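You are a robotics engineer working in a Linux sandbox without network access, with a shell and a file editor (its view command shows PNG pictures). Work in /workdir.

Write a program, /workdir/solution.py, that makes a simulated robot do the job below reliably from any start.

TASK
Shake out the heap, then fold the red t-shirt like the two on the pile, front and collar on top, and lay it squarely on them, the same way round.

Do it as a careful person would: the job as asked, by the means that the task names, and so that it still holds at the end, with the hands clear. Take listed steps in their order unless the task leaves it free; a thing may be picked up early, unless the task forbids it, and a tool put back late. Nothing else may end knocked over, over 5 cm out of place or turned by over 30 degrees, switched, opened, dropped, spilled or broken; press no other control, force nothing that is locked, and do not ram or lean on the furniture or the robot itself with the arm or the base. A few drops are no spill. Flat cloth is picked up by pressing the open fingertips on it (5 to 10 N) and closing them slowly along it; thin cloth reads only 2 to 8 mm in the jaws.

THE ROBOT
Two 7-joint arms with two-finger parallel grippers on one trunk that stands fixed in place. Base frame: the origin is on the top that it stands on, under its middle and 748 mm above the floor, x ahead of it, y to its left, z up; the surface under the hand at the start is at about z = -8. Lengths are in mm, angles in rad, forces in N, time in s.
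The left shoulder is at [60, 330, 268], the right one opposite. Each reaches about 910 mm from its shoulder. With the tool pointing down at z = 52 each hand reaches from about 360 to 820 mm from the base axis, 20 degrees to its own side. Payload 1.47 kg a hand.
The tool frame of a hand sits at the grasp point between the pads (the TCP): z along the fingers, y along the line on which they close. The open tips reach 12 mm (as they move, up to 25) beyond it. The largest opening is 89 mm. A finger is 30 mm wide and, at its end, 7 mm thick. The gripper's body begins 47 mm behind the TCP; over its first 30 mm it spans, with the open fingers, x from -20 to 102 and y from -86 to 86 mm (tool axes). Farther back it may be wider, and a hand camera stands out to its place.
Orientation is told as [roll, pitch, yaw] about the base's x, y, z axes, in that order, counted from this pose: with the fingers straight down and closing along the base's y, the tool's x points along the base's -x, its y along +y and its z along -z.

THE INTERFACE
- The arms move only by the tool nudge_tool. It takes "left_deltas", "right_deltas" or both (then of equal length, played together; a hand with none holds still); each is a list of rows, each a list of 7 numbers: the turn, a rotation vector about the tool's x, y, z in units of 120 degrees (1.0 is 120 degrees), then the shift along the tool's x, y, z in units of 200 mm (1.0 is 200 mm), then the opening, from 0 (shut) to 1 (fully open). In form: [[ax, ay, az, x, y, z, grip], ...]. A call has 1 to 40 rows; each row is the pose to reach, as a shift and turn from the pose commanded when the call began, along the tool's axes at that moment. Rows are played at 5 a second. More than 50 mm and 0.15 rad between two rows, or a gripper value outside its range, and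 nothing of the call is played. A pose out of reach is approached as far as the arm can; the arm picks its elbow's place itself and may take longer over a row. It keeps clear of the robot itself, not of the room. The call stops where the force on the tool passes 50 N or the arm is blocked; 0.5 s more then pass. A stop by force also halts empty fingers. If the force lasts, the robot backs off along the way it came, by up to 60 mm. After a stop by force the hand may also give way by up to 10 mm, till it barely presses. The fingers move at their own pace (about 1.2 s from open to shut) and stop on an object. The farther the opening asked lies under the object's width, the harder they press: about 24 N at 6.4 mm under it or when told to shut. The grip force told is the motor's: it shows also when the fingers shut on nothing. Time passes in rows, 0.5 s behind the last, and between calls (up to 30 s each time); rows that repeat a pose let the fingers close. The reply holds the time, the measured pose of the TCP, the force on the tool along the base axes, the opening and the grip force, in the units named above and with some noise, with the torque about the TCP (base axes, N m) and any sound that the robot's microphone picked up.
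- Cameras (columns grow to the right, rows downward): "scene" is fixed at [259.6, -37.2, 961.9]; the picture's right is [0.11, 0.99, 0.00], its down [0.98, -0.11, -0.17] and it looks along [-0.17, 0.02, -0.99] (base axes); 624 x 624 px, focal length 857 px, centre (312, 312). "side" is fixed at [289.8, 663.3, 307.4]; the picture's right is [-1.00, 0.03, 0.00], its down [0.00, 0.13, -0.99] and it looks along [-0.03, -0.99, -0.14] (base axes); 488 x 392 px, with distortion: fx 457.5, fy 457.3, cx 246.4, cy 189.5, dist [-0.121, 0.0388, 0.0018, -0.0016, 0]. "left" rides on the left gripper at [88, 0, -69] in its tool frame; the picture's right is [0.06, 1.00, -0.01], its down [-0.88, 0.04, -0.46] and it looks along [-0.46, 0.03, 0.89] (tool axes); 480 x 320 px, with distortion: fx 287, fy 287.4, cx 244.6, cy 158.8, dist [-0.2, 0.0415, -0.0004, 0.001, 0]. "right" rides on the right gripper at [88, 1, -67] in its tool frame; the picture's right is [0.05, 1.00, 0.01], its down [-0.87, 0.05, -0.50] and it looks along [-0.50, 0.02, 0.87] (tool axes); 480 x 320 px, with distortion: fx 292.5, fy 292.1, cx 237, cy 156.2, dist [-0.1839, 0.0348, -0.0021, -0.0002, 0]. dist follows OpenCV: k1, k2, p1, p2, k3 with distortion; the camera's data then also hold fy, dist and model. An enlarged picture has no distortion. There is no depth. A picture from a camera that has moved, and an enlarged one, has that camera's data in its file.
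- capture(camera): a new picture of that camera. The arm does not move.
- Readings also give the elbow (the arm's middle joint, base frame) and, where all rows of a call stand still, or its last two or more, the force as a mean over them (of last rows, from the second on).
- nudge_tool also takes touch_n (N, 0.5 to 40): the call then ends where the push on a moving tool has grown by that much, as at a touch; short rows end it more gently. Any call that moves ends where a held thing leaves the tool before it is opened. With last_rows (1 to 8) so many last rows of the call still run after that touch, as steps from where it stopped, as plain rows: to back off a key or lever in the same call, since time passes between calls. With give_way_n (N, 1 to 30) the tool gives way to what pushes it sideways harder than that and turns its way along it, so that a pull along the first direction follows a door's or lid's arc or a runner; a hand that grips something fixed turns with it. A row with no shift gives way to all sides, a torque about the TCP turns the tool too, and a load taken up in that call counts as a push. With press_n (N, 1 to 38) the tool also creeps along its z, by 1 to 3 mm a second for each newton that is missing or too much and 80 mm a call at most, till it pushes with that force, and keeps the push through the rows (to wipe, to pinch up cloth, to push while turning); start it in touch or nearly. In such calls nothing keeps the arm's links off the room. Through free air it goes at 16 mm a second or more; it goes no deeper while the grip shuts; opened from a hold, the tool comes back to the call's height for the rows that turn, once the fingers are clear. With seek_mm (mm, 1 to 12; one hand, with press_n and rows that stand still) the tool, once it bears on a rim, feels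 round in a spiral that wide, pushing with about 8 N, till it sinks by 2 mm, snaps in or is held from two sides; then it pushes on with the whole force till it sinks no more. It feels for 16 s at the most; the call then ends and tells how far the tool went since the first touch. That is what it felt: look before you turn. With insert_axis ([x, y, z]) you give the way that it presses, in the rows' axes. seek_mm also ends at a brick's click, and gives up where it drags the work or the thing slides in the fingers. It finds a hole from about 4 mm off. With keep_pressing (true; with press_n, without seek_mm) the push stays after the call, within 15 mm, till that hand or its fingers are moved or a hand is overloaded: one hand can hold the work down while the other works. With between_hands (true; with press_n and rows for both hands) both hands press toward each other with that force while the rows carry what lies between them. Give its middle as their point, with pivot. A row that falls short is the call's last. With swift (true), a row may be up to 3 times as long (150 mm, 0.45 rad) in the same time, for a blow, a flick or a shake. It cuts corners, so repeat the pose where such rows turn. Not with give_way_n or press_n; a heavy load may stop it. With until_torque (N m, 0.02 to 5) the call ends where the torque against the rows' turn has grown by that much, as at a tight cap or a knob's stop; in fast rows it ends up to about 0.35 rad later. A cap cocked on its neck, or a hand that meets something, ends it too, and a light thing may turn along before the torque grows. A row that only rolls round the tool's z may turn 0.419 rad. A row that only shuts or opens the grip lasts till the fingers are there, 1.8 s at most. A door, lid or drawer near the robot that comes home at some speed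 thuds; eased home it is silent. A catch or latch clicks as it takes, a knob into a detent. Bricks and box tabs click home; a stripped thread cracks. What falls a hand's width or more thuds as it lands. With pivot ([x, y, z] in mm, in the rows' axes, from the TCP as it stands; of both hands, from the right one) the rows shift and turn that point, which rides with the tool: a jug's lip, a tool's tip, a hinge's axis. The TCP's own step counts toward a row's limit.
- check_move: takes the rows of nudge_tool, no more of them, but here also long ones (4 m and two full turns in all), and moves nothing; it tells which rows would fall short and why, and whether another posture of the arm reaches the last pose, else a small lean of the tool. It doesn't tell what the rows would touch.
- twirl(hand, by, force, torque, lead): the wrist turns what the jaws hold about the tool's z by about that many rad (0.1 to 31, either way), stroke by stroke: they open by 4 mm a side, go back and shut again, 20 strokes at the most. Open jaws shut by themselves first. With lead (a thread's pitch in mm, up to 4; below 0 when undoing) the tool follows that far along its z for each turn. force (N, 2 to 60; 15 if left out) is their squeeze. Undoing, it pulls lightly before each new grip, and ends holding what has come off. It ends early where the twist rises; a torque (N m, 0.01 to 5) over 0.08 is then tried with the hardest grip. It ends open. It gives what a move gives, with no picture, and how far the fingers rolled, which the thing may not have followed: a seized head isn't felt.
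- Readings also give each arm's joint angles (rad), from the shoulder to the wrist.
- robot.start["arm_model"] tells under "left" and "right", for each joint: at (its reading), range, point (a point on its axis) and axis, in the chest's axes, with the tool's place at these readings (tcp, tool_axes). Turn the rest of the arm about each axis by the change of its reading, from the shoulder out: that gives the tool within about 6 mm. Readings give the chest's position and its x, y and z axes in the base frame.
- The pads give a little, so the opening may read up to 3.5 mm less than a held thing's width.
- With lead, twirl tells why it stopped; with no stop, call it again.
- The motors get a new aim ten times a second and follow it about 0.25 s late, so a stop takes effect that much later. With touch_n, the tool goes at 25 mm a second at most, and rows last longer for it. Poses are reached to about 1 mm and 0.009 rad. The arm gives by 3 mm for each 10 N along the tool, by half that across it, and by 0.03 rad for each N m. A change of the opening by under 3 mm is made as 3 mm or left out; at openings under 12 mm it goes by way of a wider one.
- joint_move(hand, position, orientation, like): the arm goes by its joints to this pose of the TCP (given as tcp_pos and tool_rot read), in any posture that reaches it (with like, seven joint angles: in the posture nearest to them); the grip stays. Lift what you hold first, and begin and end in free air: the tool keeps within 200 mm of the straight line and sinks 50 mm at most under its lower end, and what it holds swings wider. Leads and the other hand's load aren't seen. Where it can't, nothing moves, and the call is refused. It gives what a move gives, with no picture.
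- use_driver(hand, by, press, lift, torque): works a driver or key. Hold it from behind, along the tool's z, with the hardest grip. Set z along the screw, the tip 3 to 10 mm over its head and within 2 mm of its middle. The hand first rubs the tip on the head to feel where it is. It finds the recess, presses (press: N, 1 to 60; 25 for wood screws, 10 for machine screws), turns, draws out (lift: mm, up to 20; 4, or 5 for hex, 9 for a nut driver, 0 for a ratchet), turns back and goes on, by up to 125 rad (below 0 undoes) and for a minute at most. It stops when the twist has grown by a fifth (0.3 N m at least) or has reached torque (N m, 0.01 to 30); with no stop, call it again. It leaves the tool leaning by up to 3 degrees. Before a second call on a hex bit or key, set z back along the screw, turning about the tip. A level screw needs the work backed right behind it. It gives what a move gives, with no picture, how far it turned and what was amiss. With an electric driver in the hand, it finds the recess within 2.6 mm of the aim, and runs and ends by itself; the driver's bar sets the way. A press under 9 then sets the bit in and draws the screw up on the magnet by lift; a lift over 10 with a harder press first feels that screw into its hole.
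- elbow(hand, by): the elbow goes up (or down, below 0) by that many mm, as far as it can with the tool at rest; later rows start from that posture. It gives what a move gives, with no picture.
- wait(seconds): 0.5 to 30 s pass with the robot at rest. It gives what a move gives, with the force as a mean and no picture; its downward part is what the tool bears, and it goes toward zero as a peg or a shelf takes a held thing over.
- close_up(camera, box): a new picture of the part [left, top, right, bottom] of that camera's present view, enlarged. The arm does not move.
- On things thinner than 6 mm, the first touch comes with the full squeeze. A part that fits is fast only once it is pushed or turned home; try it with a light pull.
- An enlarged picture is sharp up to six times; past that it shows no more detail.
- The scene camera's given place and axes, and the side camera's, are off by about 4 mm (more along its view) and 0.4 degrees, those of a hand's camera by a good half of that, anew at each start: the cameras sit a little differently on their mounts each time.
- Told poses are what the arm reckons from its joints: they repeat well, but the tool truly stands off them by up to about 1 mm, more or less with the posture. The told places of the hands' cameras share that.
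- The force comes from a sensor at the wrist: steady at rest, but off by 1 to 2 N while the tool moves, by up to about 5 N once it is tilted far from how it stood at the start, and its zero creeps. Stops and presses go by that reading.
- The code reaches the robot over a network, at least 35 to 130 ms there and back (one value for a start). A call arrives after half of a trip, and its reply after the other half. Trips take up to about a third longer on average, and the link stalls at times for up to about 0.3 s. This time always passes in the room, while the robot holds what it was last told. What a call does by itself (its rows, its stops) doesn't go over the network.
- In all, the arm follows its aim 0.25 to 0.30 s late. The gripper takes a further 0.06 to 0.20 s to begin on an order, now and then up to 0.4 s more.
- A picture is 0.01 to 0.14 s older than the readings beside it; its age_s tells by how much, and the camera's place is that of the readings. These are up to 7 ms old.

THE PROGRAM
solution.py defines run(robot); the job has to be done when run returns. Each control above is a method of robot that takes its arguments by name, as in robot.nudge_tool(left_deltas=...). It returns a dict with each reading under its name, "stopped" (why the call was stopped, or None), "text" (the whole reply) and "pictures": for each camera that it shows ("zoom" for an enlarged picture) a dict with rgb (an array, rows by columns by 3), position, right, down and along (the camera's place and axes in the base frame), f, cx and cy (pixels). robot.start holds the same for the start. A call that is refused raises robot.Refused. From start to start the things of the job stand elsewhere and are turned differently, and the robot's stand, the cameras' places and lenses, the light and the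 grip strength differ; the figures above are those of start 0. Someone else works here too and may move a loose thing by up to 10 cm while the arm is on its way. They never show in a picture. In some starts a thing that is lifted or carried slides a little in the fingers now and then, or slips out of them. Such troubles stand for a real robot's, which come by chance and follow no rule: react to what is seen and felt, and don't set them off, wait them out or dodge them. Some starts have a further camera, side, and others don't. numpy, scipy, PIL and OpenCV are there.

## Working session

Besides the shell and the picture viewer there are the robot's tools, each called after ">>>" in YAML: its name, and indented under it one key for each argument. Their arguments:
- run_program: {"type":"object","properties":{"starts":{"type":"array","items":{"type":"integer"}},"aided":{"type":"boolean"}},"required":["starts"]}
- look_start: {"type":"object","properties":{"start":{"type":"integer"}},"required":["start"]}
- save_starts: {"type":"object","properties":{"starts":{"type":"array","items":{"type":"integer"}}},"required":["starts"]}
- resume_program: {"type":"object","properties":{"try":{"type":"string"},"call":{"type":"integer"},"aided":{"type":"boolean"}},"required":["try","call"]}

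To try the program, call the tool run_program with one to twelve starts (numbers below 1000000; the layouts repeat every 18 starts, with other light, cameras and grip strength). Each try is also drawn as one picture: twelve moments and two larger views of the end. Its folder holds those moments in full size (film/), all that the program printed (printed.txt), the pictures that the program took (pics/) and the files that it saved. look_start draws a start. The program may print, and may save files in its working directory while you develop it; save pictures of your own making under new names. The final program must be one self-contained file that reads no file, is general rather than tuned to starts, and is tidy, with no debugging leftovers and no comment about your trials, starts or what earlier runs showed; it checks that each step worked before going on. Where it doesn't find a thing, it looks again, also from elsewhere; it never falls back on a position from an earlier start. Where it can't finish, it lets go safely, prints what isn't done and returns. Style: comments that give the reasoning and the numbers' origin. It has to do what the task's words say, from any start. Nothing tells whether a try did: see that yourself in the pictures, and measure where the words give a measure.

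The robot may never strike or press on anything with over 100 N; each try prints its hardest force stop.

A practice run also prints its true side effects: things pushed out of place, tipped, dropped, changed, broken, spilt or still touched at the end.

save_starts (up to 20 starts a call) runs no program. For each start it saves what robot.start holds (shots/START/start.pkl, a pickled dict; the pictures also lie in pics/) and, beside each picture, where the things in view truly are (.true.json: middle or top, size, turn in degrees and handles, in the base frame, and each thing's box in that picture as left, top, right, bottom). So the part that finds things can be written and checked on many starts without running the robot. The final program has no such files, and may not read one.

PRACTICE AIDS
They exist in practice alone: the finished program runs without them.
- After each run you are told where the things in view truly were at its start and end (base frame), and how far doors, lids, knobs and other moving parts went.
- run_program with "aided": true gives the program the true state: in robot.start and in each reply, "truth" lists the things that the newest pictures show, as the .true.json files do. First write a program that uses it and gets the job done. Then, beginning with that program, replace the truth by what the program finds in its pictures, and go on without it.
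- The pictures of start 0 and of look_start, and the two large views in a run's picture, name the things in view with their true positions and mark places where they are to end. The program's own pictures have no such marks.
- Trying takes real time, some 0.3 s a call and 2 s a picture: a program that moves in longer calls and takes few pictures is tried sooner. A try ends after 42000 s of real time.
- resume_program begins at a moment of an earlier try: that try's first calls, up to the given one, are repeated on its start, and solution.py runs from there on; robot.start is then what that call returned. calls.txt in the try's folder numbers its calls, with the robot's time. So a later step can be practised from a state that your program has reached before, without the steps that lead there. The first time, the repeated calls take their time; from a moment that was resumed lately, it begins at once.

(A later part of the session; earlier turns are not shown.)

```bash
cd /workdir && cat src/a_head.py src/b_see.py
```

```text
"""Shake out a heaped red t-shirt, fold it like those on the pile and lay it on them.

The shirt is lifted by two tips and shaken, laid face down by its hem, folded side, side and hem,
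and turned over onto the pile. Each step is planned with a model of the arms and the room, and
checked in the hands' cameras before the next one begins.

Lengths are in mm and angles in rad, in the base frame.
"""
import collections
import contextlib
import copy
import functools
import itertools
import time

import cv2
import numpy as np
from scipy import ndimage
from scipy.spatial.transform import Rotation

PI = np.pi
HANDS = ("left", "right")
SIDE = {"left": 1, "right": -1}
OTHER = {"left": "right", "right": "left"}
SHOULDER = {h: np.array([60.0, 330.0 * SIDE[h], 268.0]) for h in HANDS}
FULL_OPEN = 88.8
PAR = dict(loops=9, redo=0, tries=2)  #D


class Setback(Exception):
    """A step did not work; the shirt has to be looked at anew."""


class Missed(Setback):
    """A grip failed. Once put back, the shirt may lie as it did before."""


class Impossible(Exception):
    """The job cannot go on."""


# ---------------------------------------------------------------- plane geometry

def heading(angle):
    return np.stack([np.cos(angle), np.sin(angle)], -1)


def angle_of(v):
    return np.arctan2(v[..., 1], v[..., 0])


def left_of(v):
    return np.array([-v[1], v[0]])


def norm(v):
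    return np.linalg.norm(v, axis=-1)


def unit(v):
    return v / np.maximum(norm(v), 1e-9)[..., None]


def dot(a, b):
    return (a * b).sum(-1)


def distances(a, b):
    """From each of the points a to each of the points b."""
    pa, pb = a.reshape(-1, a.shape[-1]), b.reshape(-1, b.shape[-1])
    squares = dot(pa, pa)[:, None] + dot(pb, pb) - 2 * pa @ pb.T
    return np.sqrt(np.maximum(squares, 0)).reshape(a.shape[:-1] + b.shape[:-1])


def wrap(angle, period=2 * PI):
    return (angle + period / 2) % period - period / 2


def excess(value, scale):
    """A soft limit: nothing below zero, 1 at `scale`, growing as the square."""
    return (np.maximum(value, 0) / scale) ** 2


def limit(beyond, warning):
    """The cost of going `beyond` a limit: it sets in `warning` before it, is 3 at the limit and
    soars past it."""
    return 3 * excess(beyond + warning, warning) + excess(beyond, warning / 60)


# ---------------------------------------------------------------- pictures

def project(picture, points):
    """Pixel places (of pixel corners, as cx and cy are) of points in the base frame."""
    rays = points - picture["position"]
    depth = np.maximum(rays @ picture["along"], 1e-3)
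    x, y = rays @ picture["right"] / depth, rays @ picture["down"] / depth
    if "dist" in picture:
        k1, k2, p1, p2, k3 = picture["dist"]
        r2 = np.minimum(x * x + y * y, 2.5)      # the lens formula holds only inside the picture
        gain = 1 + r2 * (k1 + r2 * (k2 + r2 * k3))
        x, y = np.clip(x, -9, 9), np.clip(y, -9, 9)
        x, y = (x * gain + 2 * p1 * x * y + p2 * (r2 + 2 * x * x),
                y * gain + 2 * p2 * x * y + p1 * (r2 + 2 * y * y))
    return np.stack([picture["cx"] + picture["f"] * x, picture["cy"] + picture.get("fy", picture["f"]) * y], -1)


class Grid:
    """Cells of a level plane: rows run along `axis`, columns to the left of it."""

    def __init__(self, middle, half, cell=1.0, axis=(1.0, 0.0)):
        self.cell = cell
        self.axes = np.array([axis, left_of(axis)], float)
        half = np.broadcast_to(half, 2).astype(float)
        self.origin = np.asarray(middle, float) - half @ self.axes
        self.shape = tuple(int(n) + 1 for n in 2 * half / cell)

    def place(self, cells):
        return self.origin + (np.asarray(cells) * self.cell) @ self.axes

    def places(self):
        return self.place(np.stack(np.indices(self.shape), -1))

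    def read(self, field, places, outside=0.0):
        cells = (places - self.origin) @ self.axes.T / self.cell
        return ndimage.map_coordinates(field, np.moveaxis(cells, -1, 0), float, order=1, cval=outside)

    def view(self, picture, z):
        """The picture laid on the plane at height z, and which cells it covers."""
        pixels = project(picture, np.dstack([self.places(), np.full(self.shape, z)])).astype(np.float32) - 0.5
        rgb = cv2.remap(picture["rgb"].astype(np.float32), pixels, None, cv2.INTER_LINEAR, borderMode=cv2.BORDER_REPLICATE)
        size = np.array(picture["rgb"].shape[1::-1])
        return rgb, ((pixels > 1) & (pixels < size - 2)).all(-1)


def disc(radius):
    size = 2 * int(round(radius)) + 1
    return cv2.getStructuringElement(cv2.MORPH_ELLIPSE, (size, size))


def grow(mask, radius):
    return cv2.dilate(mask.astype(np.uint8), disc(radius)) > 0


def shrink(mask, radius):
    return cv2.erode(mask.astype(np.uint8), disc(radius)) > 0


def blur(field, sigma):
    return cv2.GaussianBlur(field.astype(np.float32), (0, 0), sigma)


def largest_part(mask, within=True):
    labels = ndimage.label(mask)[0]
    return mask & (labels == np.bincount(labels[mask & within], minlength=1).argmax())


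def hues(rgb):
    """Each colour's share of the sum: the same in light and shade. The 6 grey levels keep
    near-black pixels neutral."""
    return (rgb + 6) / (rgb + 6).sum(-1, keepdims=True)


def redness(rgb):
    """Whatever the colour cast, wood and yellow cloth have their green about halfway between
    red and blue or above, and red cloth far below."""
    return hues(rgb) @ [1, -2, 1]


def yellowness(rgb):
    """Wood may have nearly the yellow cloth's hue, but is darker and paler."""
    return np.minimum(rgb[..., 0], 1.25 * rgb[..., 1]) - 1.25 * rgb[..., 2]


def red_cloth(rgb, seen, cell):
    """The largest patch of red cloth, or None."""
    rgb = blur(rgb, 1.0 / cell)
    hue, red = hues(rgb), redness(rgb) * seen
    # The cloth is 0.2 or more above grey and above the wood, which fills much of any picture.
    least = 0.11 + max(0, np.percentile(np.append(red[seen], 0), 30))
    core = largest_part(shrink(red > max(least, 0.65 * blur(red, 15 / cell).max()), 12 / cell))
    around = grow(core, 70 / cell) & ~grow(core, 30 / cell) & seen
    if core.sum() * cell ** 2 < 1500 or not around.any():
        return None
    cloth, ground = np.median(hue[core], 0), np.median(hue[around], 0)
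    mask = ((hue - ground) @ (cloth - ground) > 0.5 * dot(cloth - ground, cloth - ground)) & seen
    # Leads and plugs are 12 mm thick at most: cut off what is that thin, but keep the corners.
    body = ndimage.binary_propagation(core, mask=grow(shrink(mask, 8 / cell), 8 / cell) | core)
    return ndimage.binary_fill_holes(largest_part(mask & grow(body, 6 / cell)))


class Outline:
    """A patch of cloth as seen from above."""

    def __init__(self, grid, mask):
        self.grid, self.mask = grid, mask
        contour = max(cv2.findContours(mask.astype(np.uint8), cv2.RETR_EXTERNAL, cv2.CHAIN_APPROX_NONE)[0], key=len)
        self.edge = grid.place(contour[:, 0, ::-1])
        self.middle = grid.place(ndimage.center_of_mass(mask))
        self.area = mask.sum() * grid.cell ** 2

    def covers(self, places):
        return self.grid.read(self.mask.view(np.uint8), places) > 0.5

    def reach(self, starts, direction):
        """How far from each start, along the direction, the last of the cloth lies."""
        steps = np.arange(-100.0, 600.0)
        inside = self.covers(np.asarray(starts)[..., None, :] + steps[:, None] * direction)
        return np.where(inside, steps, steps[0]).max(-1) + 0.5


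def fit_line(s, values):
    """Value at s = 0, slope and typical miss of a line through the points, outliers ignored."""
    i, j = np.triu_indices(len(s), max(1, len(s) // 3))
    slope = np.median((values[j] - values[i]) / (s[j] - s[i]))
    level = np.median(values - slope * s)
    return level, slope, np.mean(abs(values - level - slope * s))


class Body:
    """A shirt, open or folded, whose lower end lies flat. `hem` is the middle of that end, `up`
    points to the collar and `across` to the left of that; corners[+1] and [-1] are the end's
    corners. The sides are taken to be straight for `straight` times the width."""

    def __init__(self, outline, hem, up, width, straight=0.5):
        self.outline = outline
        for _ in range(2):
            across = left_of(up)
            along = np.linspace(0.1, straight, 20) * width
            sides = {s: fit_line(along, outline.reach(hem + along[:, None] * up, s * across)) for s in (1, -1)}
            over = np.linspace(-0.43, 0.43, 30) * width
            end = fit_line(over, outline.reach(hem + over[:, None] * across, -up))
            self.corners = {s: hem + s * sides[s][0] * across - (end[0] + s * sides[s][0] * end[1]) * up for s in (1, -1)}
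            hem = (self.corners[1] + self.corners[-1]) / 2
            width = sum(level + slope * along.mean() for level, slope, _ in sides.values())
            up = unit(up + (sides[1][1] - sides[-1][1]) / 2 * across)
        self.hem, self.up, self.across, self.width = hem, up, left_of(up), width
        self.roughness = end[2] + sides[1][2] + sides[-1][2] + 20 * (abs(end[1]) + abs(sides[1][1] + sides[-1][1]))
        self.length = self.top(np.linspace(-0.25, 0.25, 41) * width).max()

    def at(self, along, over=0.0):
        return self.hem + np.multiply.outer(along, self.up) + np.multiply.outer(over, self.across)

    def top(self, over):
        return self.outline.reach(self.at(0.0, over), self.up)

    def size(self):
        """Its width and length over all."""
        return np.ptp(self.outline.edge @ np.array([self.across, self.up]).T, axis=0)

    def moved(self, by, turn=0.0):
        """The same, shifted and turned about its middle."""
        grid, middle, axes = copy.copy(self.outline.grid), self.outline.middle, heading(turn + np.array([0, PI / 2]))
        grid.origin, hem = (np.array([grid.origin, self.hem]) - middle) @ axes + middle + by
        grid.axes = grid.axes @ axes
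        return Body(Outline(grid, self.outline.mask), hem, self.up @ axes, self.width)


def find_body(outline, least_width, most_width):
    """Find the hem as the end of the outline that best fills a rectangle, or give None."""
    places = outline.grid.place(np.argwhere(outline.mask[::4, ::4]) * 4)
    share = (4 * outline.grid.cell) ** 2
    found = []
    for angle in np.radians(np.arange(0, 360, 2)):
        up = heading(angle)
        along, over = places @ up, places @ left_of(up)
        depth = 0.6 * least_width       # well short of the sleeves
        end = along < along.min() + depth
        width = np.ptp(over[end]) + 4
        if least_width < width < most_width:
            hem = along.min() * up + (over[end].min() + over[end].max()) / 2 * left_of(up)
            found.append((end.sum() * share / (width * depth), hem, up, width))
    if not found:
        return None
    fill, *guess = max(found, key=lambda item: item[0])
    if fill < 0.8:
        return None
    body = Body(outline, *guess)
    return body if body.roughness < 16 and body.width > least_width else None


def folded_body(outline, up, straight=0.8):
    """The Body of a shirt whose collar points roughly along `up` and whose sides are straight
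    for that share of its length."""
    width = sum(outline.reach(outline.middle - 20 * up, s * left_of(up)) for s in (1, -1))
    back, ahead = (outline.reach(outline.middle, s * up) for s in (-1, 1))
    return Body(outline, outline.middle - back * up, up, width, straight * (back + ahead) / width)


def lies_flat(body):
    """An open t-shirt is 4/3 as long as wide. Its shoulders are level with each other and slope
    up to the collar's two peaks; a tuck spoils one of these."""
    peaks = np.array([body.top(s * np.linspace(0.06, 0.24, 19) * body.width).max() for s in (1, -1)])
    slopes = np.array([body.top(s * np.array([0.3, 0.4]) * body.width) for s in (1, -1)])
    return bool(body.roughness < 10 and peaks.min() > 1.28 * body.width and np.ptp(peaks) < 14
                and abs(slopes[0] - slopes[1]).max() < 25 and 12 < peaks.mean() - slopes[:, 1].mean() < 60
                and abs(collar_middle(body)) < 28)


def collar_middle(body):
    """How far to the left of the body's axis the collar's two peaks are centred. They stand
    80 to 100 mm apart."""
    overs = np.arange(-110.0, 111.0)
    top = np.maximum(body.top(overs), body.length - 45)
    peaked = ndimage.gaussian_filter1d(top, 3) - ndimage.gaussian_filter1d(top, 14, mode="nearest")
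    middles, halves = np.arange(-45.0, 46.0), np.arange(34.0, 64.0)
    return middles[sum(np.interp(middles[:, None] + s * halves, overs, peaked) for s in (1, -1)).max(1).argmax()]


def protrusion(body):
    """The place along a folded shirt, and the side, at which something sticks out the most; and
    how far from the axis its tip and the side's own line are there."""
    along, found = np.arange(10.0, body.length - 10, 2), []
    for side in (1, -1):
        tips = body.outline.reach(body.at(along), side * body.across)
        level, slope, _ = fit_line(along, tips)
        k = (tips - slope * along).argmax()
        found.append((along[k], side, tips[k], level + slope * along[k]))
    return max(found, key=lambda item: item[2] - item[3])


def overhang(body):
    """How far anything sticks out beyond a folded shirt's sides and lower end."""
    _, _, tip, edge = protrusion(body)
    return max(tip - edge, ((body.hem - body.outline.edge) @ body.up).max())


NECKLINE_SHOWS = 0.44       # grain and creases score up to 0.4, a neckline 0.5 or more


def neckline(picture, z, body):
    """How plainly the front's deep neckline shows, from 0 to 1. It is a thin dark line, half an
    oval between the collar's peaks; the back has none."""
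    grid = Grid(body.at(body.length), 130, axis=body.up)
    cloth = shrink(body.outline.covers(grid.places()), 3)
    light = np.log(grid.view(picture, z)[0].sum(-1) + 20) * cloth
    wide, narrow = (blur(light, sigma) / (blur(cloth, sigma) + 1e-6) * cloth for sigma in (3, 1.3))
    # A deep crease darkens only a part of the arc, so darkness counts only up to thrice the grain.
    darkness = np.tanh((wide - narrow) / (3 * np.median(np.append(abs(wide - narrow)[cloth], 1))))
    arc = heading(np.linspace(PI - 1.1, PI + 1.1, 48))
    shapes = np.array(list(itertools.product(range(-31, 16, 2), range(-45, 46, 3), (44, 52, 60), (46, 54, 62))))
    return grid.read(darkness, grid.place(130 + shapes[:, None, :2] + shapes[:, None, 2:] * arc)).mean(1).max()


def yellow_lead(grid, rgb, seen):
    """By how much a shirt-sized patch at each cell is yellower than a ring round it."""
    yellow = blur(np.maximum(yellowness(rgb), 0) * seen, 10 / grid.cell)
    every = int(20 / grid.cell)
    around = ndimage.percentile_filter(yellow[::every, ::every], 85, footprint=disc(11) > np.pad(disc(8), 3))
    return blur(cv2.erode(yellow, disc(40 / grid.cell)), 30 / grid.cell) - cv2.resize(around, yellow.shape[::-1])


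def find_pile(picture, z, near):
    """The folded yellow shirt about that place as a Body, or None."""
    for _ in range(2):      # the second round starts from the true middle
        grid = Grid(near, 230, 2.0)
        marks = np.array([cv2.GC_FGD, cv2.GC_PR_FGD, cv2.GC_PR_BGD, cv2.GC_BGD], np.uint8)[
            np.digitize(norm(grid.places() - near), [45, 85, 195])]
        cv2.grabCut(grid.view(picture, z)[0].astype(np.uint8), marks, None, None, None, 4, cv2.GC_INIT_WITH_MASK)
        mask = ndimage.binary_fill_holes(marks % 2 == 1)
        outline = Outline(grid, mask & grow(largest_part(shrink(mask, 10)), 16))
        near = outline.middle
    _, size, angle = cv2.minAreaRect(outline.edge.astype(np.float32))
    if min(size) < 130 or max(size) > 300 or outline.area < 0.83 * size[0] * size[1]:
        return None
    bodies = [folded_body(outline, heading(np.radians(angle) + k * PI / 2)) for k in range(4)]
    pile = max(bodies, key=lambda body: neckline(picture, z, body) - 0.02 * body.roughness)
    return pile if pile.roughness < 11 and neckline(picture, z, pile) > NECKLINE_SHOWS else None


def matching_height(first, second, middle, heights):
    """The height at which two pictures of the cloth round `middle` agree best."""
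    grid, scores = Grid(middle, 65), []
    for z in heights:
        a, b = (blur(grey, 1) - blur(grey, 8) for grey in (grid.view(p, z)[0].sum(-1) for p in (first, second)))
        scores.append(np.corrcoef(a.ravel(), b.ravel())[0, 1])
    return heights[np.argmax(scores)]


def drift(picture, z, outline, middle, half, tint):
    """How far the part of an outline round `middle` has been moved, as a hand's camera sees it
    from close by. It is zero unless another place fits its edge far better."""
    cell, span = 3.0, 37        # things get moved by 100 mm at most
    rgb, seen = Grid(middle, half + span * cell, cell).view(picture, z)
    seen &= ~grow(rgb.max(-1) < 0.5 * np.percentile(rgb.max(-1), 80), 2)      # the black fingers
    if tint is not redness:
        seen &= ~grow(redness(rgb) > 0.18, 2)                                 # the shirt in them
    cloth = outline.covers(Grid(middle, half, cell).places())
    contrast, shown = 0.0, True
    for sign, band in ((1, shrink(cloth, 2) & ~shrink(cloth, 8)), (-1, grow(cloth, 8) & ~grow(cloth, 2))):
        total, count = (cv2.matchTemplate(field.astype(np.float32), band.astype(np.float32), cv2.TM_CCORR)
                        for field in (tint(rgb) * seen, seen))
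        contrast, shown = contrast + sign * total / (count + 1), shown & (count > 0.3 * band.sum())
    best = np.unravel_index((contrast * shown).argmax(), shown.shape)
    moved = shown[span, span] and contrast[span, span] < 0.5 * contrast[best]
    return (np.array(best) - span) * cell * moved


# ---------------------------------------------------------------- the bench

def bare_wood(grid, rgb, seen):
    """Which cells are bare bench. Its grain runs roughly along the grid's rows."""
    colour = np.log(blur(rgb, 0.7) + 8)
    ahead = seen & (norm((grid.places() - (330, 0)) / (180, 400)) < 1)
    tint = blur(colour, 1.5) - np.median(colour[ahead], 0)
    shade = np.maximum(-tint.mean(-1), 0)       # dark corners of a picture are also greyer
    wooden = seen & (np.ptp(tint, axis=-1) < 0.27 + 0.2 * shade) & (shade < 0.8) & (tint.mean(-1) < 0.35)
    # The floor may have the wood's colour, but there is a step at the bench's end.
    wooden &= norm(ndimage.gaussian_filter1d(colour, 1.0, axis=1, order=1)) < 0.12
    # Leads are too thin to show their colour, but they interrupt the grain.
    odd = norm(colour - ndimage.median_filter(colour, (1, 13, 1)))
    noise = np.median(odd[ahead])
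    thin = ndimage.binary_propagation(odd > 0.1 + 3 * noise, np.ones((3, 3)), odd > 0.04 + 2.5 * noise)
    labels, _ = ndimage.label(thin | ~wooden, np.ones((3, 3)))
    return largest_part(shrink((labels == 0) | (np.bincount(labels.ravel())[labels] < 10), 1), ahead)


def far_edge(grid, views):
    """The bench's far edge as (normal, distance), from pairs of colours and bare cells: the
    first straight line across at which the wood ends or its colour steps."""
    def lines(ahead):
        strip = Grid(580 * ahead, (280, 260), 4.0, ahead).places()
        colours = [[grid.read(np.log(rgb[..., k] + 8), strip) for k in range(3)] for rgb, _ in views]
        return strip[:, 0] @ ahead, np.array(colours), np.array([[grid.read(1.0 * bare, strip)] for _, bare in views])

    ahead = max(heading(np.radians(np.arange(-20, 20.1, 0.5))),
                key=lambda way: (np.diff(lines(way)[1].mean(-1)[..., 48:118]) ** 2).sum())
    depths, colours, bare = lines(ahead)
    colour = ((colours * bare).sum(-1) / (bare.sum(-1) + 1e-6)).mean(0).T
    share = bare.mean(-1).min((0, 1))
    for row in np.flatnonzero(depths > 480):
        usual = np.median(colour[row - 25:row - 3], 0)
        grain, change = abs((colour[row - 40:row - 3] - usual).mean(1)).max(), colour[row] - usual
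        if share[row] < 0.5 * share[row - 5] or np.ptp(change) > 0.1 or abs(change.mean()) > 0.08 + grain:
            break
    return ahead, depths[row]


def floor_shows(pictures, ahead, depth):
    """Whether two pictures agree on the floor's pattern, 748 mm down, beyond the bench's edge."""
    grid, shown, patterns = Grid((1000, 0), (400, 700), 5.0), True, []
    for picture in pictures:
        (rgb, seen), eye = grid.view(picture, -748), picture["position"]
        shown &= seen & ((eye[:2] + (grid.places() - eye[:2]) * eye[2] / (eye[2] + 748)) @ ahead > depth + 10)
        grey = blur(rgb.sum(-1), 1.5)
        patterns.append(np.sign(grey - ndimage.gaussian_filter1d(grey, 6)))
    agreement = (patterns[0] * patterns[1])[shrink(shown, 5)]
    return len(agreement) > 4000 and agreement.mean() > 0.18        # chance gives up to 0.1


def off_feet(places):
    """The distance from the mast's round foot and the arms' square base plates."""
    return np.minimum(norm(places) - 60, abs(abs(places) - (60, 330)).max(-1) - 72)


class Room:
    """What the arms and the shirt have to keep clear of. Unless the floor shows there, a wall is
    taken to stand at the bench's far edge; there may also be one right behind the robot's feet."""

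    def __init__(self):
        self.grid = Grid((390, 0), (520, 900), 4.0)
        self.level = 0.0                                # the robot stands on the bench
        self.ahead, self.depth = heading(0.0), 560.0    # no farther than the hands are at first
        self.walled = True
        self.free = self.margins = np.zeros(self.grid.shape)
        self.loose = np.full(self.grid.shape, 99.0)     # each cell's distance from things that lie about
        self.standing = []                              # (height, each cell's distance from things that high)
        self.pile, self.pile_top = None, 0.0

    def on_bench(self, places):
        return places @ self.ahead < self.depth

    def survey(self, pictures):
        grid, places = self.grid, self.grid.places()
        shown = [grid.view(picture, self.level) for picture in pictures]
        views = [(rgb, bare_wood(grid, rgb, seen)) for rgb, seen in shown]
        self.ahead, self.depth = far_edge(grid, views[:2])
        self.walled = not floor_shows(pictures[:2], self.ahead, self.depth)
        bare = self.free = np.any([bare for _, bare in views], 0)
        for rgb, seen in shown:
            shirt = red_cloth(rgb, seen & self.on_bench(places) & ndimage.binary_fill_holes(grow(bare, 20)), grid.cell)
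            if shirt is not None:
                self.free = self.free | grow(shirt, 24 / grid.cell)     # with its shadow

    def set_pile(self, pile, top):
        """The pile is kept apart from the map of the bench, since it may be moved."""
        places, cell = self.grid.places(), self.grid.cell
        self.pile, self.pile_top = pile, top
        self.free = self.free | (self.off_pile(places) < 40)      # with its shadow and what it hides
        # Round the robot the pictures show its own arms, and beyond the pile the floor. Elsewhere,
        # for want of depth, a thing is taken to be about three times as high as it is wide.
        things = (~self.free & self.on_bench(places) & (abs(places) > (300, 420)).any(-1)
                  & (norm(places - pile.outline.middle) > 330))
        self.standing = []
        for width, height in ((44, 130), (90, 280)):
            that_wide = things & grow(shrink(things, width / 2 / cell), width / cell)
            self.standing.append((height, cell * ndimage.distance_transform_edt(~that_wide)))
        loose = (~self.free & self.on_bench(places + 20 * self.ahead) & (off_feet(places) > 16)
                 & (self.off_pile(places) > 100))
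        self.loose = cell * ndimage.distance_transform_edt(~loose)
        # A gap narrower than 130 mm, such as that inside a lead's loop, is of no use.
        free = self.free & grow(shrink(self.free, 65 / cell), 85 / cell) & (off_feet(places) > 0) & self.on_bench(places)
        margins = cell * (ndimage.distance_transform_edt(free) - ndimage.distance_transform_edt(~free))
        self.margins = np.minimum(margins, self.standing[0][1] - 45)      # a hand is wider than its tips

    def with_pile(self, pile):
        room = copy.copy(self)
        room.pile = pile
        return room

    def off_back(self, points):
        """The distance from the nearest place where a wall can stand behind the robot."""
        return points[..., :2] @ self.ahead + 150

    def off_things(self, places):
        return self.grid.read(self.loose, places, 99)

    def off_pile(self, places):
        pile = self.pile
        if pile is None:
            return np.full(np.shape(places)[:-1], np.inf)
        off = places - pile.at(pile.length / 2)
        beyond = abs(np.stack([off @ pile.up, off @ pile.across], -1)) - (pile.length / 2 + 5, pile.width / 2 + 8)
        return norm(np.maximum(beyond, 0)) + np.minimum(beyond.max(-1), 0)

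    def margin(self, places):
        """How far each place lies inside the free part of the bench."""
        return np.minimum(self.grid.read(self.margins, places, -99), self.off_pile(places))

    def cost(self, balls, spare=0.0):
        bottoms = balls[..., 2] - BALL_RADII
        cost = (self.walled * limit((balls[..., :2] @ self.ahead + BALL_RADII).max(-1) + spare + 5 - self.depth, 30)
                + limit((BALL_RADII - self.off_back(balls)).max(-1), 30))
        for height, apart in self.standing:
            gaps = np.maximum(self.grid.read(apart, balls[..., :2], 99) - BALL_RADII, bottoms - height)
            cost += limit(spare + 12 - gaps.min(-1), 30)
        # Fingers that work on the bench should not land on a thing, nor catch the pile's edge.
        tcp, camera = balls[..., 0, :], balls[..., 3, :]
        low = tcp[..., 2] < self.level + 38
        cost += low * np.minimum(excess(36 - self.off_things(tcp[..., :2]), 1.5), 150)
        cost += low * limit(15 - self.off_pile(tcp[..., :2]), 20)
        under_camera = np.where(self.off_pile(camera[..., :2]) < 20, self.pile_top + 12, self.level)
        return cost + limit(under_camera - bottoms[..., 3], 15)
```

```bash
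cd /workdir && cat src/c_arm.py
```

```text
# ---------------------------------------------------------------- the arms' geometry
# A pose is [x, y, z, yaw, lean_x, lean_y, opening]: x and y of the middle between the
# fingertips, z of their lowest corner, a yaw that is never wrapped (so that a straight line
# between two poses turns the wrist the allowed way round), and the way the wrist leans.

def tip_reach(opening):
    """How far the tips stand beyond the TCP: they swing on 55 mm links, from 12 mm when open
    to 25 mm when nearly shut."""
    return np.sqrt(55.0 ** 2 - (35.5 - (FULL_OPEN - opening) / 2) ** 2) - 30.0


def tool_axes(pose):
    flat = np.reshape(pose, (-1, 7))
    zero = np.zeros(len(flat))
    turn = (Rotation.from_rotvec(np.stack([-flat[:, 5], flat[:, 4], zero], 1))
            * Rotation.from_rotvec(np.stack([zero, zero, flat[:, 3]], 1)))
    return (turn.as_matrix() * [-1, 1, -1]).reshape(np.shape(pose)[:-1] + (3, 3))


def tcp_offset(pose, axes):
    """From a pose's x, y, z to its TCP. A tip is 7 mm thick, and about 24 mm of the finger's
    30 mm width are left between its bevels."""
    opening = pose[..., 6]
    offset = -tip_reach(opening)[..., None] * axes[..., 2]
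    offset[..., 2] += 12 * abs(axes[..., 2, 0]) + (opening / 2 + 7) * abs(axes[..., 2, 1])
    return offset


def shifted(pose, by=(0, 0), up=0.0, opening=None):
    pose = pose + [by[0], by[1], up, 0, 0, 0, 0]
    if opening is not None:
        pose[6] = opening
    return pose


def turned(poses, about, angle):
    """The poses turned about an upright axis."""
    turn = heading(angle + np.array([0, PI / 2]))
    return np.column_stack([(poses[:, :2] - about) @ turn + about, poses[:, 2], poses[:, 3] + angle,
                            poses[:, 4:6] @ turn, poses[:, 6]])


def resting(hand, bearing):
    """A pose in the middle of all the joints' ranges, at that bearing from the shoulder. The
    fingers point a little inward, so that the camera does not stand out beyond the wrist."""
    way = heading(bearing)
    return np.array([*(SHOULDER[hand][:2] + 245 * way), 390, PI + bearing, *(0.3 * way), FULL_OPEN])


PARKED = {hand: resting(hand, 0.75 * SIDE[hand]) for hand in HANDS}     # out of the other's view

# Links as in robot.start["arm_model"]: shoulder to elbow, elbow to wrist, the wrist's sideways
# step, and from there to the TCP. The elbow is set off, so that the axes of upper arm and
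# forearm make these angles with their chords.
UPPER_ARM, FOREARM, WRIST_STEP, HAND_LENGTH = 297.7, 351.2, 76.0, 247.0
UPPER_SKEW, FOREARM_SKEW = 0.177, 0.222

# Balls that cover fingers, knuckles (2), camera, gripper (2), flange, wrist, forearm (3), elbow
# and upper arm, with 10 mm or so to spare. Only the first nine can meet the robot's trunk.
BALL_RADII = np.array([24, 40, 40, 30, 52, 48, 52, 58, 58, 60, 64, 72, 72.0])
WRIST, OUTER_BALLS, ELBOW = 7, 9, 11
# The controller stops a hand the sooner, the nearer to the shoulder it would meet the other arm.
BERTHS = np.array([0, 0, 0, 0, 0, 4, 8, 8, 16, 16, 16, 26, 26])
PAIR_RADII = np.add.outer(BALL_RADII, BALL_RADII) + np.maximum.outer(BERTHS, BERTHS)
# x, y, z, radius of the space that the controller keeps a hand out of: round both arms' columns
# and shoulders, and round the mast between them, which leans backwards.
MAST_BALLS = np.array([[10, 0, 50, 62], [60, 0, 55, 35]] + [[-0.2 * z, 0, z, 37] for z in range(130, 900, 60)])
TRUNK_BALLS = {hand: np.array([[60, y, z, 97] for y in (330, -330) for z in (20, 80, 140, 200)]
                              + [[*SHOULDER[hand], 97], [*SHOULDER[OTHER[hand]], 121], *MAST_BALLS]) for hand in HANDS}


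def trunk_gap(balls, trunk):
    gaps = (distances(balls, trunk[:, :3]) - trunk[:, 3]).min(-1)
    return (gaps - BALL_RADII[:gaps.shape[-1]]).min(-1)


def arm_balls(hand, elbow, forearm, wrist, tcp, x, y, z):
    return np.stack([tcp, tcp - 65 * z + 32 * y, tcp - 65 * z - 32 * y, tcp + 88 * x - 69 * z,
                     tcp - 125 * z - 8 * x, tcp - 185 * z, tcp - HAND_LENGTH * z, wrist, wrist - 90 * forearm,
                     wrist - 180 * forearm, wrist - 270 * forearm, elbow, (elbow + SHOULDER[hand]) / 2], -2)


def raised_elbow(shoulder, wrist):
    """Where the elbow is at its highest, and its hinge's axis."""
    stretch, line = norm(wrist - shoulder)[..., None], unit(wrist - shoulder)
    hinge = unit(np.cross([0, 0, 1], line))
    along = np.clip((stretch ** 2 + UPPER_ARM ** 2 - FOREARM ** 2) / (2 * stretch), -UPPER_ARM, UPPER_ARM)
    return shoulder + along * line + np.sqrt(UPPER_ARM ** 2 - along ** 2) * np.cross(line, hinge), hinge


def arm_shape(hand, poses):
    """The arm's balls and joint angles with the elbow up, and a cost for nearing its limits."""
    axes = tool_axes(poses)
    x, y, z = axes[..., 0], axes[..., 1], axes[..., 2]
    tcp = poses[..., :3] + tcp_offset(poses, axes)
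    flange = tcp - HAND_LENGTH * z
    shoulder = SHOULDER[hand]
    step = unit((flange - shoulder) * [1, 1, 0]) + [0, 0, 1]
    for _ in range(3):      # the wrist's step lies in the plane of forearm and tool
        step = unit(step - dot(step, z)[..., None] * z)
        wrist = flange - WRIST_STEP * step
        elbow, hinge = raised_elbow(shoulder, wrist)
        chord = unit(wrist - elbow)
        forearm = np.cos(FOREARM_SKEW) * chord + np.sin(FOREARM_SKEW) * np.cross(hinge, chord)
        step = forearm + 0.2 * step
    step, stretch, outward = unit(flange - wrist), norm(wrist - shoulder), np.cross(hinge, [0, 0, 1])
    nominal = poses[..., 3] - angle_of(flange - shoulder) - PI
    roll = nominal + wrap(np.arctan2(dot(y, step), dot(x, step)) - nominal)
    upper, fore = (np.arctan2(dot(v, outward), v[..., 2]) for v in (elbow - shoulder, forearm))
    bend = np.cross(step, z)
    twist = np.arctan2(dot(np.cross(hinge, bend), forearm), dot(hinge, bend))
    mirror = -SIDE[hand]
    joints = np.stack([mirror * angle_of(outward), upper - UPPER_SKEW, 0 * upper, fore - upper + UPPER_SKEW,
                       mirror * twist, np.arctan2(dot(forearm, step), dot(forearm, z)), -mirror * roll], -1)
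    balls = arm_balls(hand, elbow, forearm, wrist, tcp, x, y, z)
    cost = (limit(stretch - 636, 40)                        # the arm is straight at 649
            + limit(170 - stretch, 90)                      # and folded up tight at 145
            + limit(100 - dot(wrist - shoulder, outward), 140)      # the shoulder's singular pose
            + limit(abs(roll) - 2.95, 0.5)                  # the last joint ends at 3.05
            + limit(abs(twist) - 1.9, 0.8)
            + limit(5 - trunk_gap(balls[..., :OUTER_BALLS, :], TRUNK_BALLS[hand]), 35))
    return balls, joints, cost


def arms_gap(a, b):
    """The clearance between each of one arm's shapes and each of the other's."""
    return (distances(a, b) - PAIR_RADII[:, None]).min(1).min(2)


class Choices:
    """The best few of the poses among which one hand may choose at one moment."""

    def __init__(self, hand, poses, cost, room, spare=0.0):
        balls, _, strain = arm_shape(hand, poses)
        cost = cost + strain + room.cost(balls, spare)
        best = np.argsort(cost)[:26]
        self.poses, self.balls, self.cost = poses[best], balls[best], cost[best]
        self.room, self.spare = room, spare

    def beside(self, right):
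        """The cost of each pairing of these, the left hand's, with the right hand's. Hands that
        have passed each other leave the elbows no leeway, however they lean."""
        return (self.cost[:, None] + right.cost + limit(self.spare - arms_gap(self.balls, right.balls), 35)
                + excess(right.poses[:, 1] - self.poses[:, [1]] - 10, 9))


# Leans as (sideways, along the jaw): where the fingertips press on the cloth both have to touch,
# so there the hand may only lean sideways.
PRESSING_LEANS = np.outer(np.linspace(-0.45, 0.45, 7), [1, 0])
FREE_LEANS = np.array([lean for lean in itertools.product(np.linspace(-1.05, 1.05, 15), np.linspace(-1, 1, 9))
                       if np.hypot(*lean) < 1.2])


class Station:
    """A place that the fingertips pass. `jaw` is the direction in which they close, give or
    take half a turn. Where they let go, the hand should lean by `lean`."""

    def __init__(self, xy, z, jaw, opening=0.0, lean=None, pressing=False, tilt=0.0):
        self.pose = np.array([xy[0], xy[1], z, jaw - PI / 2, 0, 0, opening], float)
        leans = PRESSING_LEANS + (0, tilt) if pressing else FREE_LEANS
        self.pressing, self.leans = pressing, leans @ heading(np.array([jaw - PI / 2, jaw]))
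        self.cost = ((leans / (0.3 if pressing else 0.8)) ** 2).sum(1)
        if lean is not None:
            self.cost += ((leans[:, 1] - lean @ heading(jaw)) / 0.4) ** 2

    def choices(self, hand, turn, room):
        poses = np.tile(self.pose, (len(self.leans), 1))
        poses[:, 3] += turn
        poses[:, 4:6] = self.leans
        # Fingertips that press should both have the bench under them.
        brink = self.pressing * min(excess(self.pose[:2] @ room.ahead + 35 - room.depth, 2), 100)
        return Choices(hand, poses, self.cost + brink, room)


class Nudge(Station):
    """Where two fingertips, side by side, bear against an edge that faces `out`. The hand leans
    away from it, so that they get under whatever overhangs."""

    def __init__(self, xy, z, out):
        super().__init__(xy, z, angle_of(left_of(out)), 56)       # they fit between a collar's peaks
        leans = np.array(list(itertools.product(np.linspace(0.8, -0.1, 7), (0, 0.08, -0.08))))
        self.leans, self.cost = leans @ [out, left_of(out)], excess(abs(leans - (0.8, 0)), (0.25, 0.05)).sum(1)


def change_cost(hand, old, new):
    """From each of some Choices to each of the next. Leaning along the jaw only bends held cloth,
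    but a change of the sideways lean wrings it. Halfway, the wrist must not meet the shoulder, nor
    push the elbow into a wall."""
    before, after = (dot(choices.poses[:, 4:6], heading(choices.poses[:, 3])) for choices in (old, new))
    change = distances(old.poses[:, 4:6], new.poses[:, 4:6])
    halfway = (old.balls[:, None, WRIST] + new.balls[:, WRIST]) / 2
    away, elbow = halfway - SHOULDER[hand], raised_elbow(SHOULDER[hand], halfway)[0]
    return (1.5 * change ** 2 + excess(change - 0.8, 0.1) + 7 * abs(before[:, None] - after) + excess(165 - norm(away), 2)
            + excess(100 - norm(away[..., :2]), 2) + excess(BALL_RADII[ELBOW] - new.room.off_back(elbow), 1))


def smoothest(left, right):
    """The cheapest way through two hands' lists of Choices, changes of lean counted in."""
    total, trail, last = 0.0, [], None
    for pair in zip(left, right):
        if last:
            a, b = map(change_cost, HANDS, last, pair)
            first = total[:, None, :] + a[:, :, None]
            second = first.min(0)[:, :, None] + b
            trail.append((first.argmin(0), second.argmin(1)))
            total = second.min(1)
        total, last = total + pair[0].beside(pair[1]), pair
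    picks = [np.unravel_index(total.argmin(), total.shape)]
    for from_left, from_right in reversed(trail):
        i, j = picks[0]
        picks.insert(0, (from_left[i, from_right[i, j]], from_right[i, j]))
    plan = {hand: np.array([choices.poses[pick[k]] for choices, pick in zip(track, picks)])
            for k, (hand, track) in enumerate(zip(HANDS, (left, right)))}
    # The arms may also meet between two Stations.
    between = [arm_shape(hand, np.linspace(poses, np.vstack([poses[1:], poses[-1:]]), 4)[1:3].reshape(-1, 1, 7))[0]
               for hand, poses in plan.items()]
    return total.min() + excess(-min(arms_gap(*pair).min() for pair in zip(*between)), 0.6), plan


AWKWARD, UNSAFE = 120, 450      # costs of a plan that goes up to some limits, and beyond them
EXTRA_STEP = 150                # and of having to handle the shirt once more


def plan_tracks(tracks, room, begun=None):
    """Share two lists of Stations out between the hands. For each way of doing so, and each way
    round that the jaws can face, find the leans that keep the arms in range and clear. Hands that
    have `begun`, at these poses, have only one way left. Yields (cost, {hand: poses}), best first."""
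    ways = {}
    for (index, track), hand in itertools.product(enumerate(tracks), HANDS):
        middle = np.mean([s.pose[3] - angle_of(s.pose[:3] - SHOULDER[hand]) - PI for s in track])
        first = wrap(middle, PI) - middle
        turns = [first, first - PI * np.sign(first + middle)]
        if begun:
            change = begun[hand] - track[0].pose
            turns = [change[3]] if norm(change[:2]) < 1 else []
        ways[index, hand] = [[s.choices(hand, turn, room) for s in track] for turn in turns]
    # What the hands cost singly is a lower bound, so most pairings never need working out.
    queue = [(sum(c.cost[0] for c in left + right), (left, right)) for index in (0, 1)
             for left in ways[index, "left"] for right in ways[1 - index, "right"]]
    while queue:
        cost, way = queue.pop(np.argmin([cost for cost, _ in queue]))
        if isinstance(way, dict):
            yield cost, way
        else:
            queue.append(smoothest(*way))


def single_handed(stations, room):
    """The cost of these Stations to the hand that is better placed for them, that hand, and its
    poses at those that it reaches with ease."""
    ways = [(hand, [station.choices(hand, turn * PI, room) for station in stations])
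            for hand in HANDS for turn in range(-1, 4)]
    hand, way = min(ways, key=lambda way: sum(min(choices.cost[0], 100) for choices in way[1]))
    easy = [choices for choices in way if choices.cost[0] < 50]
    cost = sum(choices.cost[0] for choices in easy) + UNSAFE * (len(way) - len(easy))
    return cost, hand, [choices.poses[0] for choices in easy]


def stand_off(poses, room, up):
    """Poses above these, in air free enough for the joints to take their own way from there."""
    offsets = [np.zeros(2)] + [size * heading(k * PI / 4) for size in (40, 80) for k in range(8)]
    left, right = (Choices(hand, np.array([shifted(poses[hand], by, up) for by in offsets]),
                           norm(np.array(offsets)) / 200, room, spare=50) for hand in HANDS)
    table = left.beside(right)
    i, j = np.unravel_index(table.argmin(), table.shape)
    return {"left": left.poses[i], "right": right.poses[j]}


# ---------------------------------------------------------------- moving

class Arms:
    """Moves the hands through poses. Rows count from the pose last commanded, so that pose is
    kept here and drawn towards the readings whenever the hand bears no load."""

    def __init__(self, robot, room):
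        self.robot, self.room = robot, room
        self.reading = robot.start
        self.pose = {h: self.measured(h, robot.start[h + "_gripper_width"]) for h in HANDS}
        self.trail = []         # the pairs of poses passed since the last pinch

    def measured(self, hand, opening):
        tcp = np.array(self.reading[hand + "_tcp_pos"], float)
        turn = Rotation.from_euler("xyz", self.reading[hand + "_tool_rot"])
        up = turn.apply([0, 0, 1])
        lean = up[:2] / np.sinc(np.arccos(min(1.0, up[2])) / PI)
        yaw = angle_of((Rotation.from_rotvec([lean[1], -lean[0], 0]) * turn).apply([1, 0, 0]))
        # The last joint reads 0 with the camera facing away from the shoulder.
        near = (angle_of(tcp + HAND_LENGTH * up - SHOULDER[hand]) + PI
                + SIDE[hand] * self.reading[hand + "_joint angles"][6])
        pose = np.array([0, 0, 0, near + wrap(yaw - near), lean[0], lean[1], min(opening, FULL_OPEN)])
        pose[:3] = tcp - tcp_offset(pose, tool_axes(pose))
        return pose

    def width(self, hand):
        return self.reading[hand + "_gripper_width"]

    def force(self, hand):
        return np.array(self.reading[hand + "_force"], float)

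    def rows(self, paths):
        rows = {}
        for hand, path in paths.items():
            poses = np.array([self.pose[hand], *path])
            axes = tool_axes(poses)
            tcp = poses[:, :3] + tcp_offset(poses, axes)
            turns = Rotation.from_matrix(axes[0].T @ axes[1:]).as_rotvec() / np.radians(120)
            grips = np.clip(poses[1:, 6:] / FULL_OPEN, 0, 1)
            rows[hand + "_deltas"] = np.hstack([turns, (tcp[1:] - tcp[0]) @ axes[0] / 200, grips]).tolist()
        return rows

    def can(self, paths):
        try:
            return "would fall short" not in self.robot.check_move(**self.rows(paths))["text"]
        except self.robot.Refused:
            return False

    def play(self, paths, **options):
        """One call, a row for each pose. Tells whether the hands got to the last one."""
        self.reading = self.robot.nudge_tool(**self.rows(paths), **options)
        arrived = not self.reading["stopped"]
        for hand, path in paths.items():
            seen = self.measured(hand, path[-1][6])
            error = seen - path[-1]
            error[3] = wrap(error[3])
            if "press_n" in options:
                self.pose[hand] = shifted(seen, up=-0.3 * options["press_n"])    # it gives 0.3 mm/N
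            elif self.reading["stopped"] or norm(error[:3]) > 8 or norm(error[3:6]) > 0.07:
                self.pose[hand] = seen
                arrived = False
            else:
                self.pose[hand] = seen - error * (0.7 if norm(self.force(hand)) < 2 else 1.0)
        return arrived

    def move(self, paths, stride=45.0):
        """Go through the poses on straight lines, `stride` mm to a row (one figure, or one for
        each leg). A row that falls short ends its call, so the rest is then tried again."""
        legs = len(next(iter(paths.values())))
        rows, at = {hand: [] for hand in paths}, {hand: self.pose[hand] for hand in paths}
        for leg, pace in enumerate(np.broadcast_to(stride, legs)):
            change = {hand: paths[hand][leg] - at[hand] for hand in paths}
            count = int(np.ceil(max(max(1, norm(c[:3]) / pace, np.hypot(c[3], norm(c[4:6])) / 0.12)
                                    for c in change.values())))
            for hand in paths:
                rows[hand] += [at[hand] + change[hand] * k / count for k in range(1, count + 1)]
                at[hand] = paths[hand][leg]
        misses = 0
        while rows[hand]:
            count, lagging = self.safe_rows({h: rows[h][:40] for h in paths})
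            part = {h: rows[h][:count] for h in paths}
            trouble = None
            if not self.play(part, swift=misses > 0):
                off = sum(norm((np.array(part[h]) - self.pose[h]) * [1, 1, 1, 200, 200, 200, 0]) for h in paths)
                count, misses = off.argmin() + 1, misses + 1
                trouble = self.trouble() or (Setback("an arm fell short") if off.min() > 45 or misses > 8 else None)
                lagging = max(paths, key=lambda h: norm(self.reading[h + "_elbow"] - arm_shape(h, self.pose[h])[0][ELBOW]))
            self.trail += [{**self.pose, **{h: part[h][k] for h in paths}} for k in range(count - bool(trouble))]
            if trouble:
                raise trouble
            if lagging:
                with contextlib.suppress(self.robot.Refused):
                    self.reading = self.robot.elbow(hand=lagging, by=150)
            rows = {h: rows[h][count:] for h in paths}

    def trouble(self):
        """What stopped the last call. Cloth that was only pressed on also counts as held, so its
        leaving open fingers is no trouble."""
        reason = self.reading["stopped"]
        if reason and "left the tool" in reason:
            return Missed(reason) if min(pose[6] for pose in self.pose.values()) == 0 else None
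        return reason and Setback(reason)

    def safe_rows(self, paths):
        """The controller moves the joints as little as it can, so an elbow lags behind and sinks
        to one side. Gives how many rows can run before that brings it near a wall, the mast or
        the other arm, and whose elbow has then to be raised."""
        joints = {hand: np.array(self.reading[hand + "_joint angles"]) for hand in HANDS}
        for count, poses in enumerate(zip(*paths.values()), 1):
            for hand, pose in zip(paths, poses):
                joints[hand] = self.step_joints(hand, joints[hand], pose)
            real = {hand: self.balls(hand, joints[hand][None]) for hand in HANDS}
            ideal = {**real, **{hand: arm_shape(hand, pose[None])[0] for hand, pose in zip(paths, poses)}}
            lags = {hand: norm(real[hand] - ideal[hand]).max() for hand in HANDS}
            if count > 1 and max(lags.values()) > 30 and self.hazard(**real) > self.hazard(**ideal) + 5:
                return count, max(lags, key=lags.get)
        return count, None

    def hazard(self, left, right, spare=0.0):
        both = np.concatenate([left, right])
        gap = min(arms_gap(left, right).min(), trunk_gap(both, MAST_BALLS).min())
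        return self.room.cost(both, spare).max() + limit(-gap, 35)

    def clear_poses(self, paths):
        """Through how many of their poses the arms keep clear of the room and of each other."""
        shapes = [arm_shape(hand, np.array(paths[hand]))[0] for hand in HANDS]
        return np.cumprod([self.hazard(left[None], right[None]) < UNSAFE for left, right in zip(*shapes)]).sum()

    def step_joints(self, hand, joints, pose):
        goal = tool_axes(pose)
        for _ in range(2):
            (points,), (axes,) = self.links(hand, joints[None])
            jacobian = np.hstack([np.cross(axes[:7], points[7] - points[:7]) / 1000, axes[:7]]).T
            error = np.r_[(pose[:3] + tcp_offset(pose, goal) - points[7]) / 1000,
                          Rotation.from_matrix(goal @ axes[7:]).as_rotvec()]
            joints = joints + np.linalg.pinv(jacobian, 0.002) @ error
        return joints

    def open_wide(self):
        """Open fingers hide the least from a hand's camera."""
        if min(pose[6] for pose in self.pose.values()) < FULL_OPEN - 3:
            self.move({hand: [shifted(pose, opening=FULL_OPEN)] for hand, pose in self.pose.items()})

    def links(self, hand, postures):
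        """For each posture, points on the joints' axes and the TCP; those axes and the tool's."""
        model = self.robot.start["arm_model"][hand]
        angles = postures - model["at"]
        points = np.tile(np.array([*model["point"], model["tcp"]]) + [0, 0, SHOULDER[hand][2]], (len(angles), 1, 1))
        axes = np.tile(np.array([*model["axis"], *model["tool_axes"]], float), (len(angles), 1, 1))
        for k in range(7):
            turn = Rotation.from_rotvec(-axes[:, k] * angles[:, [k]]).as_matrix()
            points[:, k + 1:] = (points[:, k + 1:] - points[:, [k]]) @ turn + points[:, [k]]
            axes[:, k + 1:] = axes[:, k + 1:] @ turn
        return points, axes

    def balls(self, hand, postures):
        points, axes = self.links(hand, postures)
        return arm_balls(hand, points[:, 3], -SIDE[hand] * axes[:, 4], points[:, 5], points[:, 7],
                         axes[:, 7], axes[:, 8], axes[:, 9])

    def routes(self, hand, pose):
        """(cost, poses) by which the joints can get there, best first. Their way bulges, so a
        stretched or folded arm may have to take a middling posture before it swings round."""
        now, other = (np.array(self.reading[h + "_joint angles"]) for h in (hand, OTHER[hand]))
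        obstacle = self.balls(OTHER[hand], other[None])
        bearings = np.clip(-SIDE[hand] * np.array([now[0] + now[2], arm_shape(hand, pose)[1][0], 0]), -1, 1)
        vias = [shifted(resting(hand, bearing), opening=pose[6]) for bearing in bearings]
        routes = []
        for poses in [[pose], [*vias[:2], pose]] + [[via, pose] for via in vias]:
            joints = [now] + [arm_shape(hand, p)[1] for p in poses]
            balls = self.balls(hand, np.concatenate([np.linspace(a, b, 12) for a, b in zip(joints, joints[1:])]))
            routes.append((self.hazard(balls, obstacle, spare=25) + 3 * len(poses), poses))
        return sorted(routes, key=lambda item: item[0])

    def swing(self, hand, pose):
        """One move by the joints. Tells whether the controller found a way."""
        axes, joints = tool_axes(pose), arm_shape(hand, pose)[1]
        if abs(joints - self.reading[hand + "_joint angles"]).max() < 0.02:
            return True
        try:
            self.reading = self.robot.joint_move(
                hand=hand, position=(pose[:3] + tcp_offset(pose, axes)).tolist(), like=joints.tolist(),
                orientation=Rotation.from_matrix(axes * [-1, 1, -1]).as_euler("xyz").tolist())
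        except self.robot.Refused:
            return False
        self.pose[hand] = self.measured(hand, pose[6])
        if self.reading["stopped"]:
            raise Setback(self.reading["stopped"])
        return True

    def swing_round(self, hand, pose):
        routes = self.routes(hand, pose)
        say('   route', hand, [round(c) for c, _ in routes])  #D
        return any(all(self.swing(hand, via) for via in poses) for cost, poses in routes if cost < routes[0][0] + AWKWARD)

    def reach(self, goals):
        """Go through free air by the joints, which also puts the elbows up, as the plans expect.
        The hand with the clearer way goes first."""
        goals = {hand: shifted(pose, opening=self.pose[hand][6]) for hand, pose in goals.items()}
        while goals:
            order = sorted(goals, key=lambda hand: self.routes(hand, goals[hand])[0][0])
            arrived = next((hand for hand in order if self.swing_round(hand, goals[hand])), None)
            if arrived:
                del goals[arrived]
            else:
                self.move({order[0]: [goals.pop(order[0])]})
```

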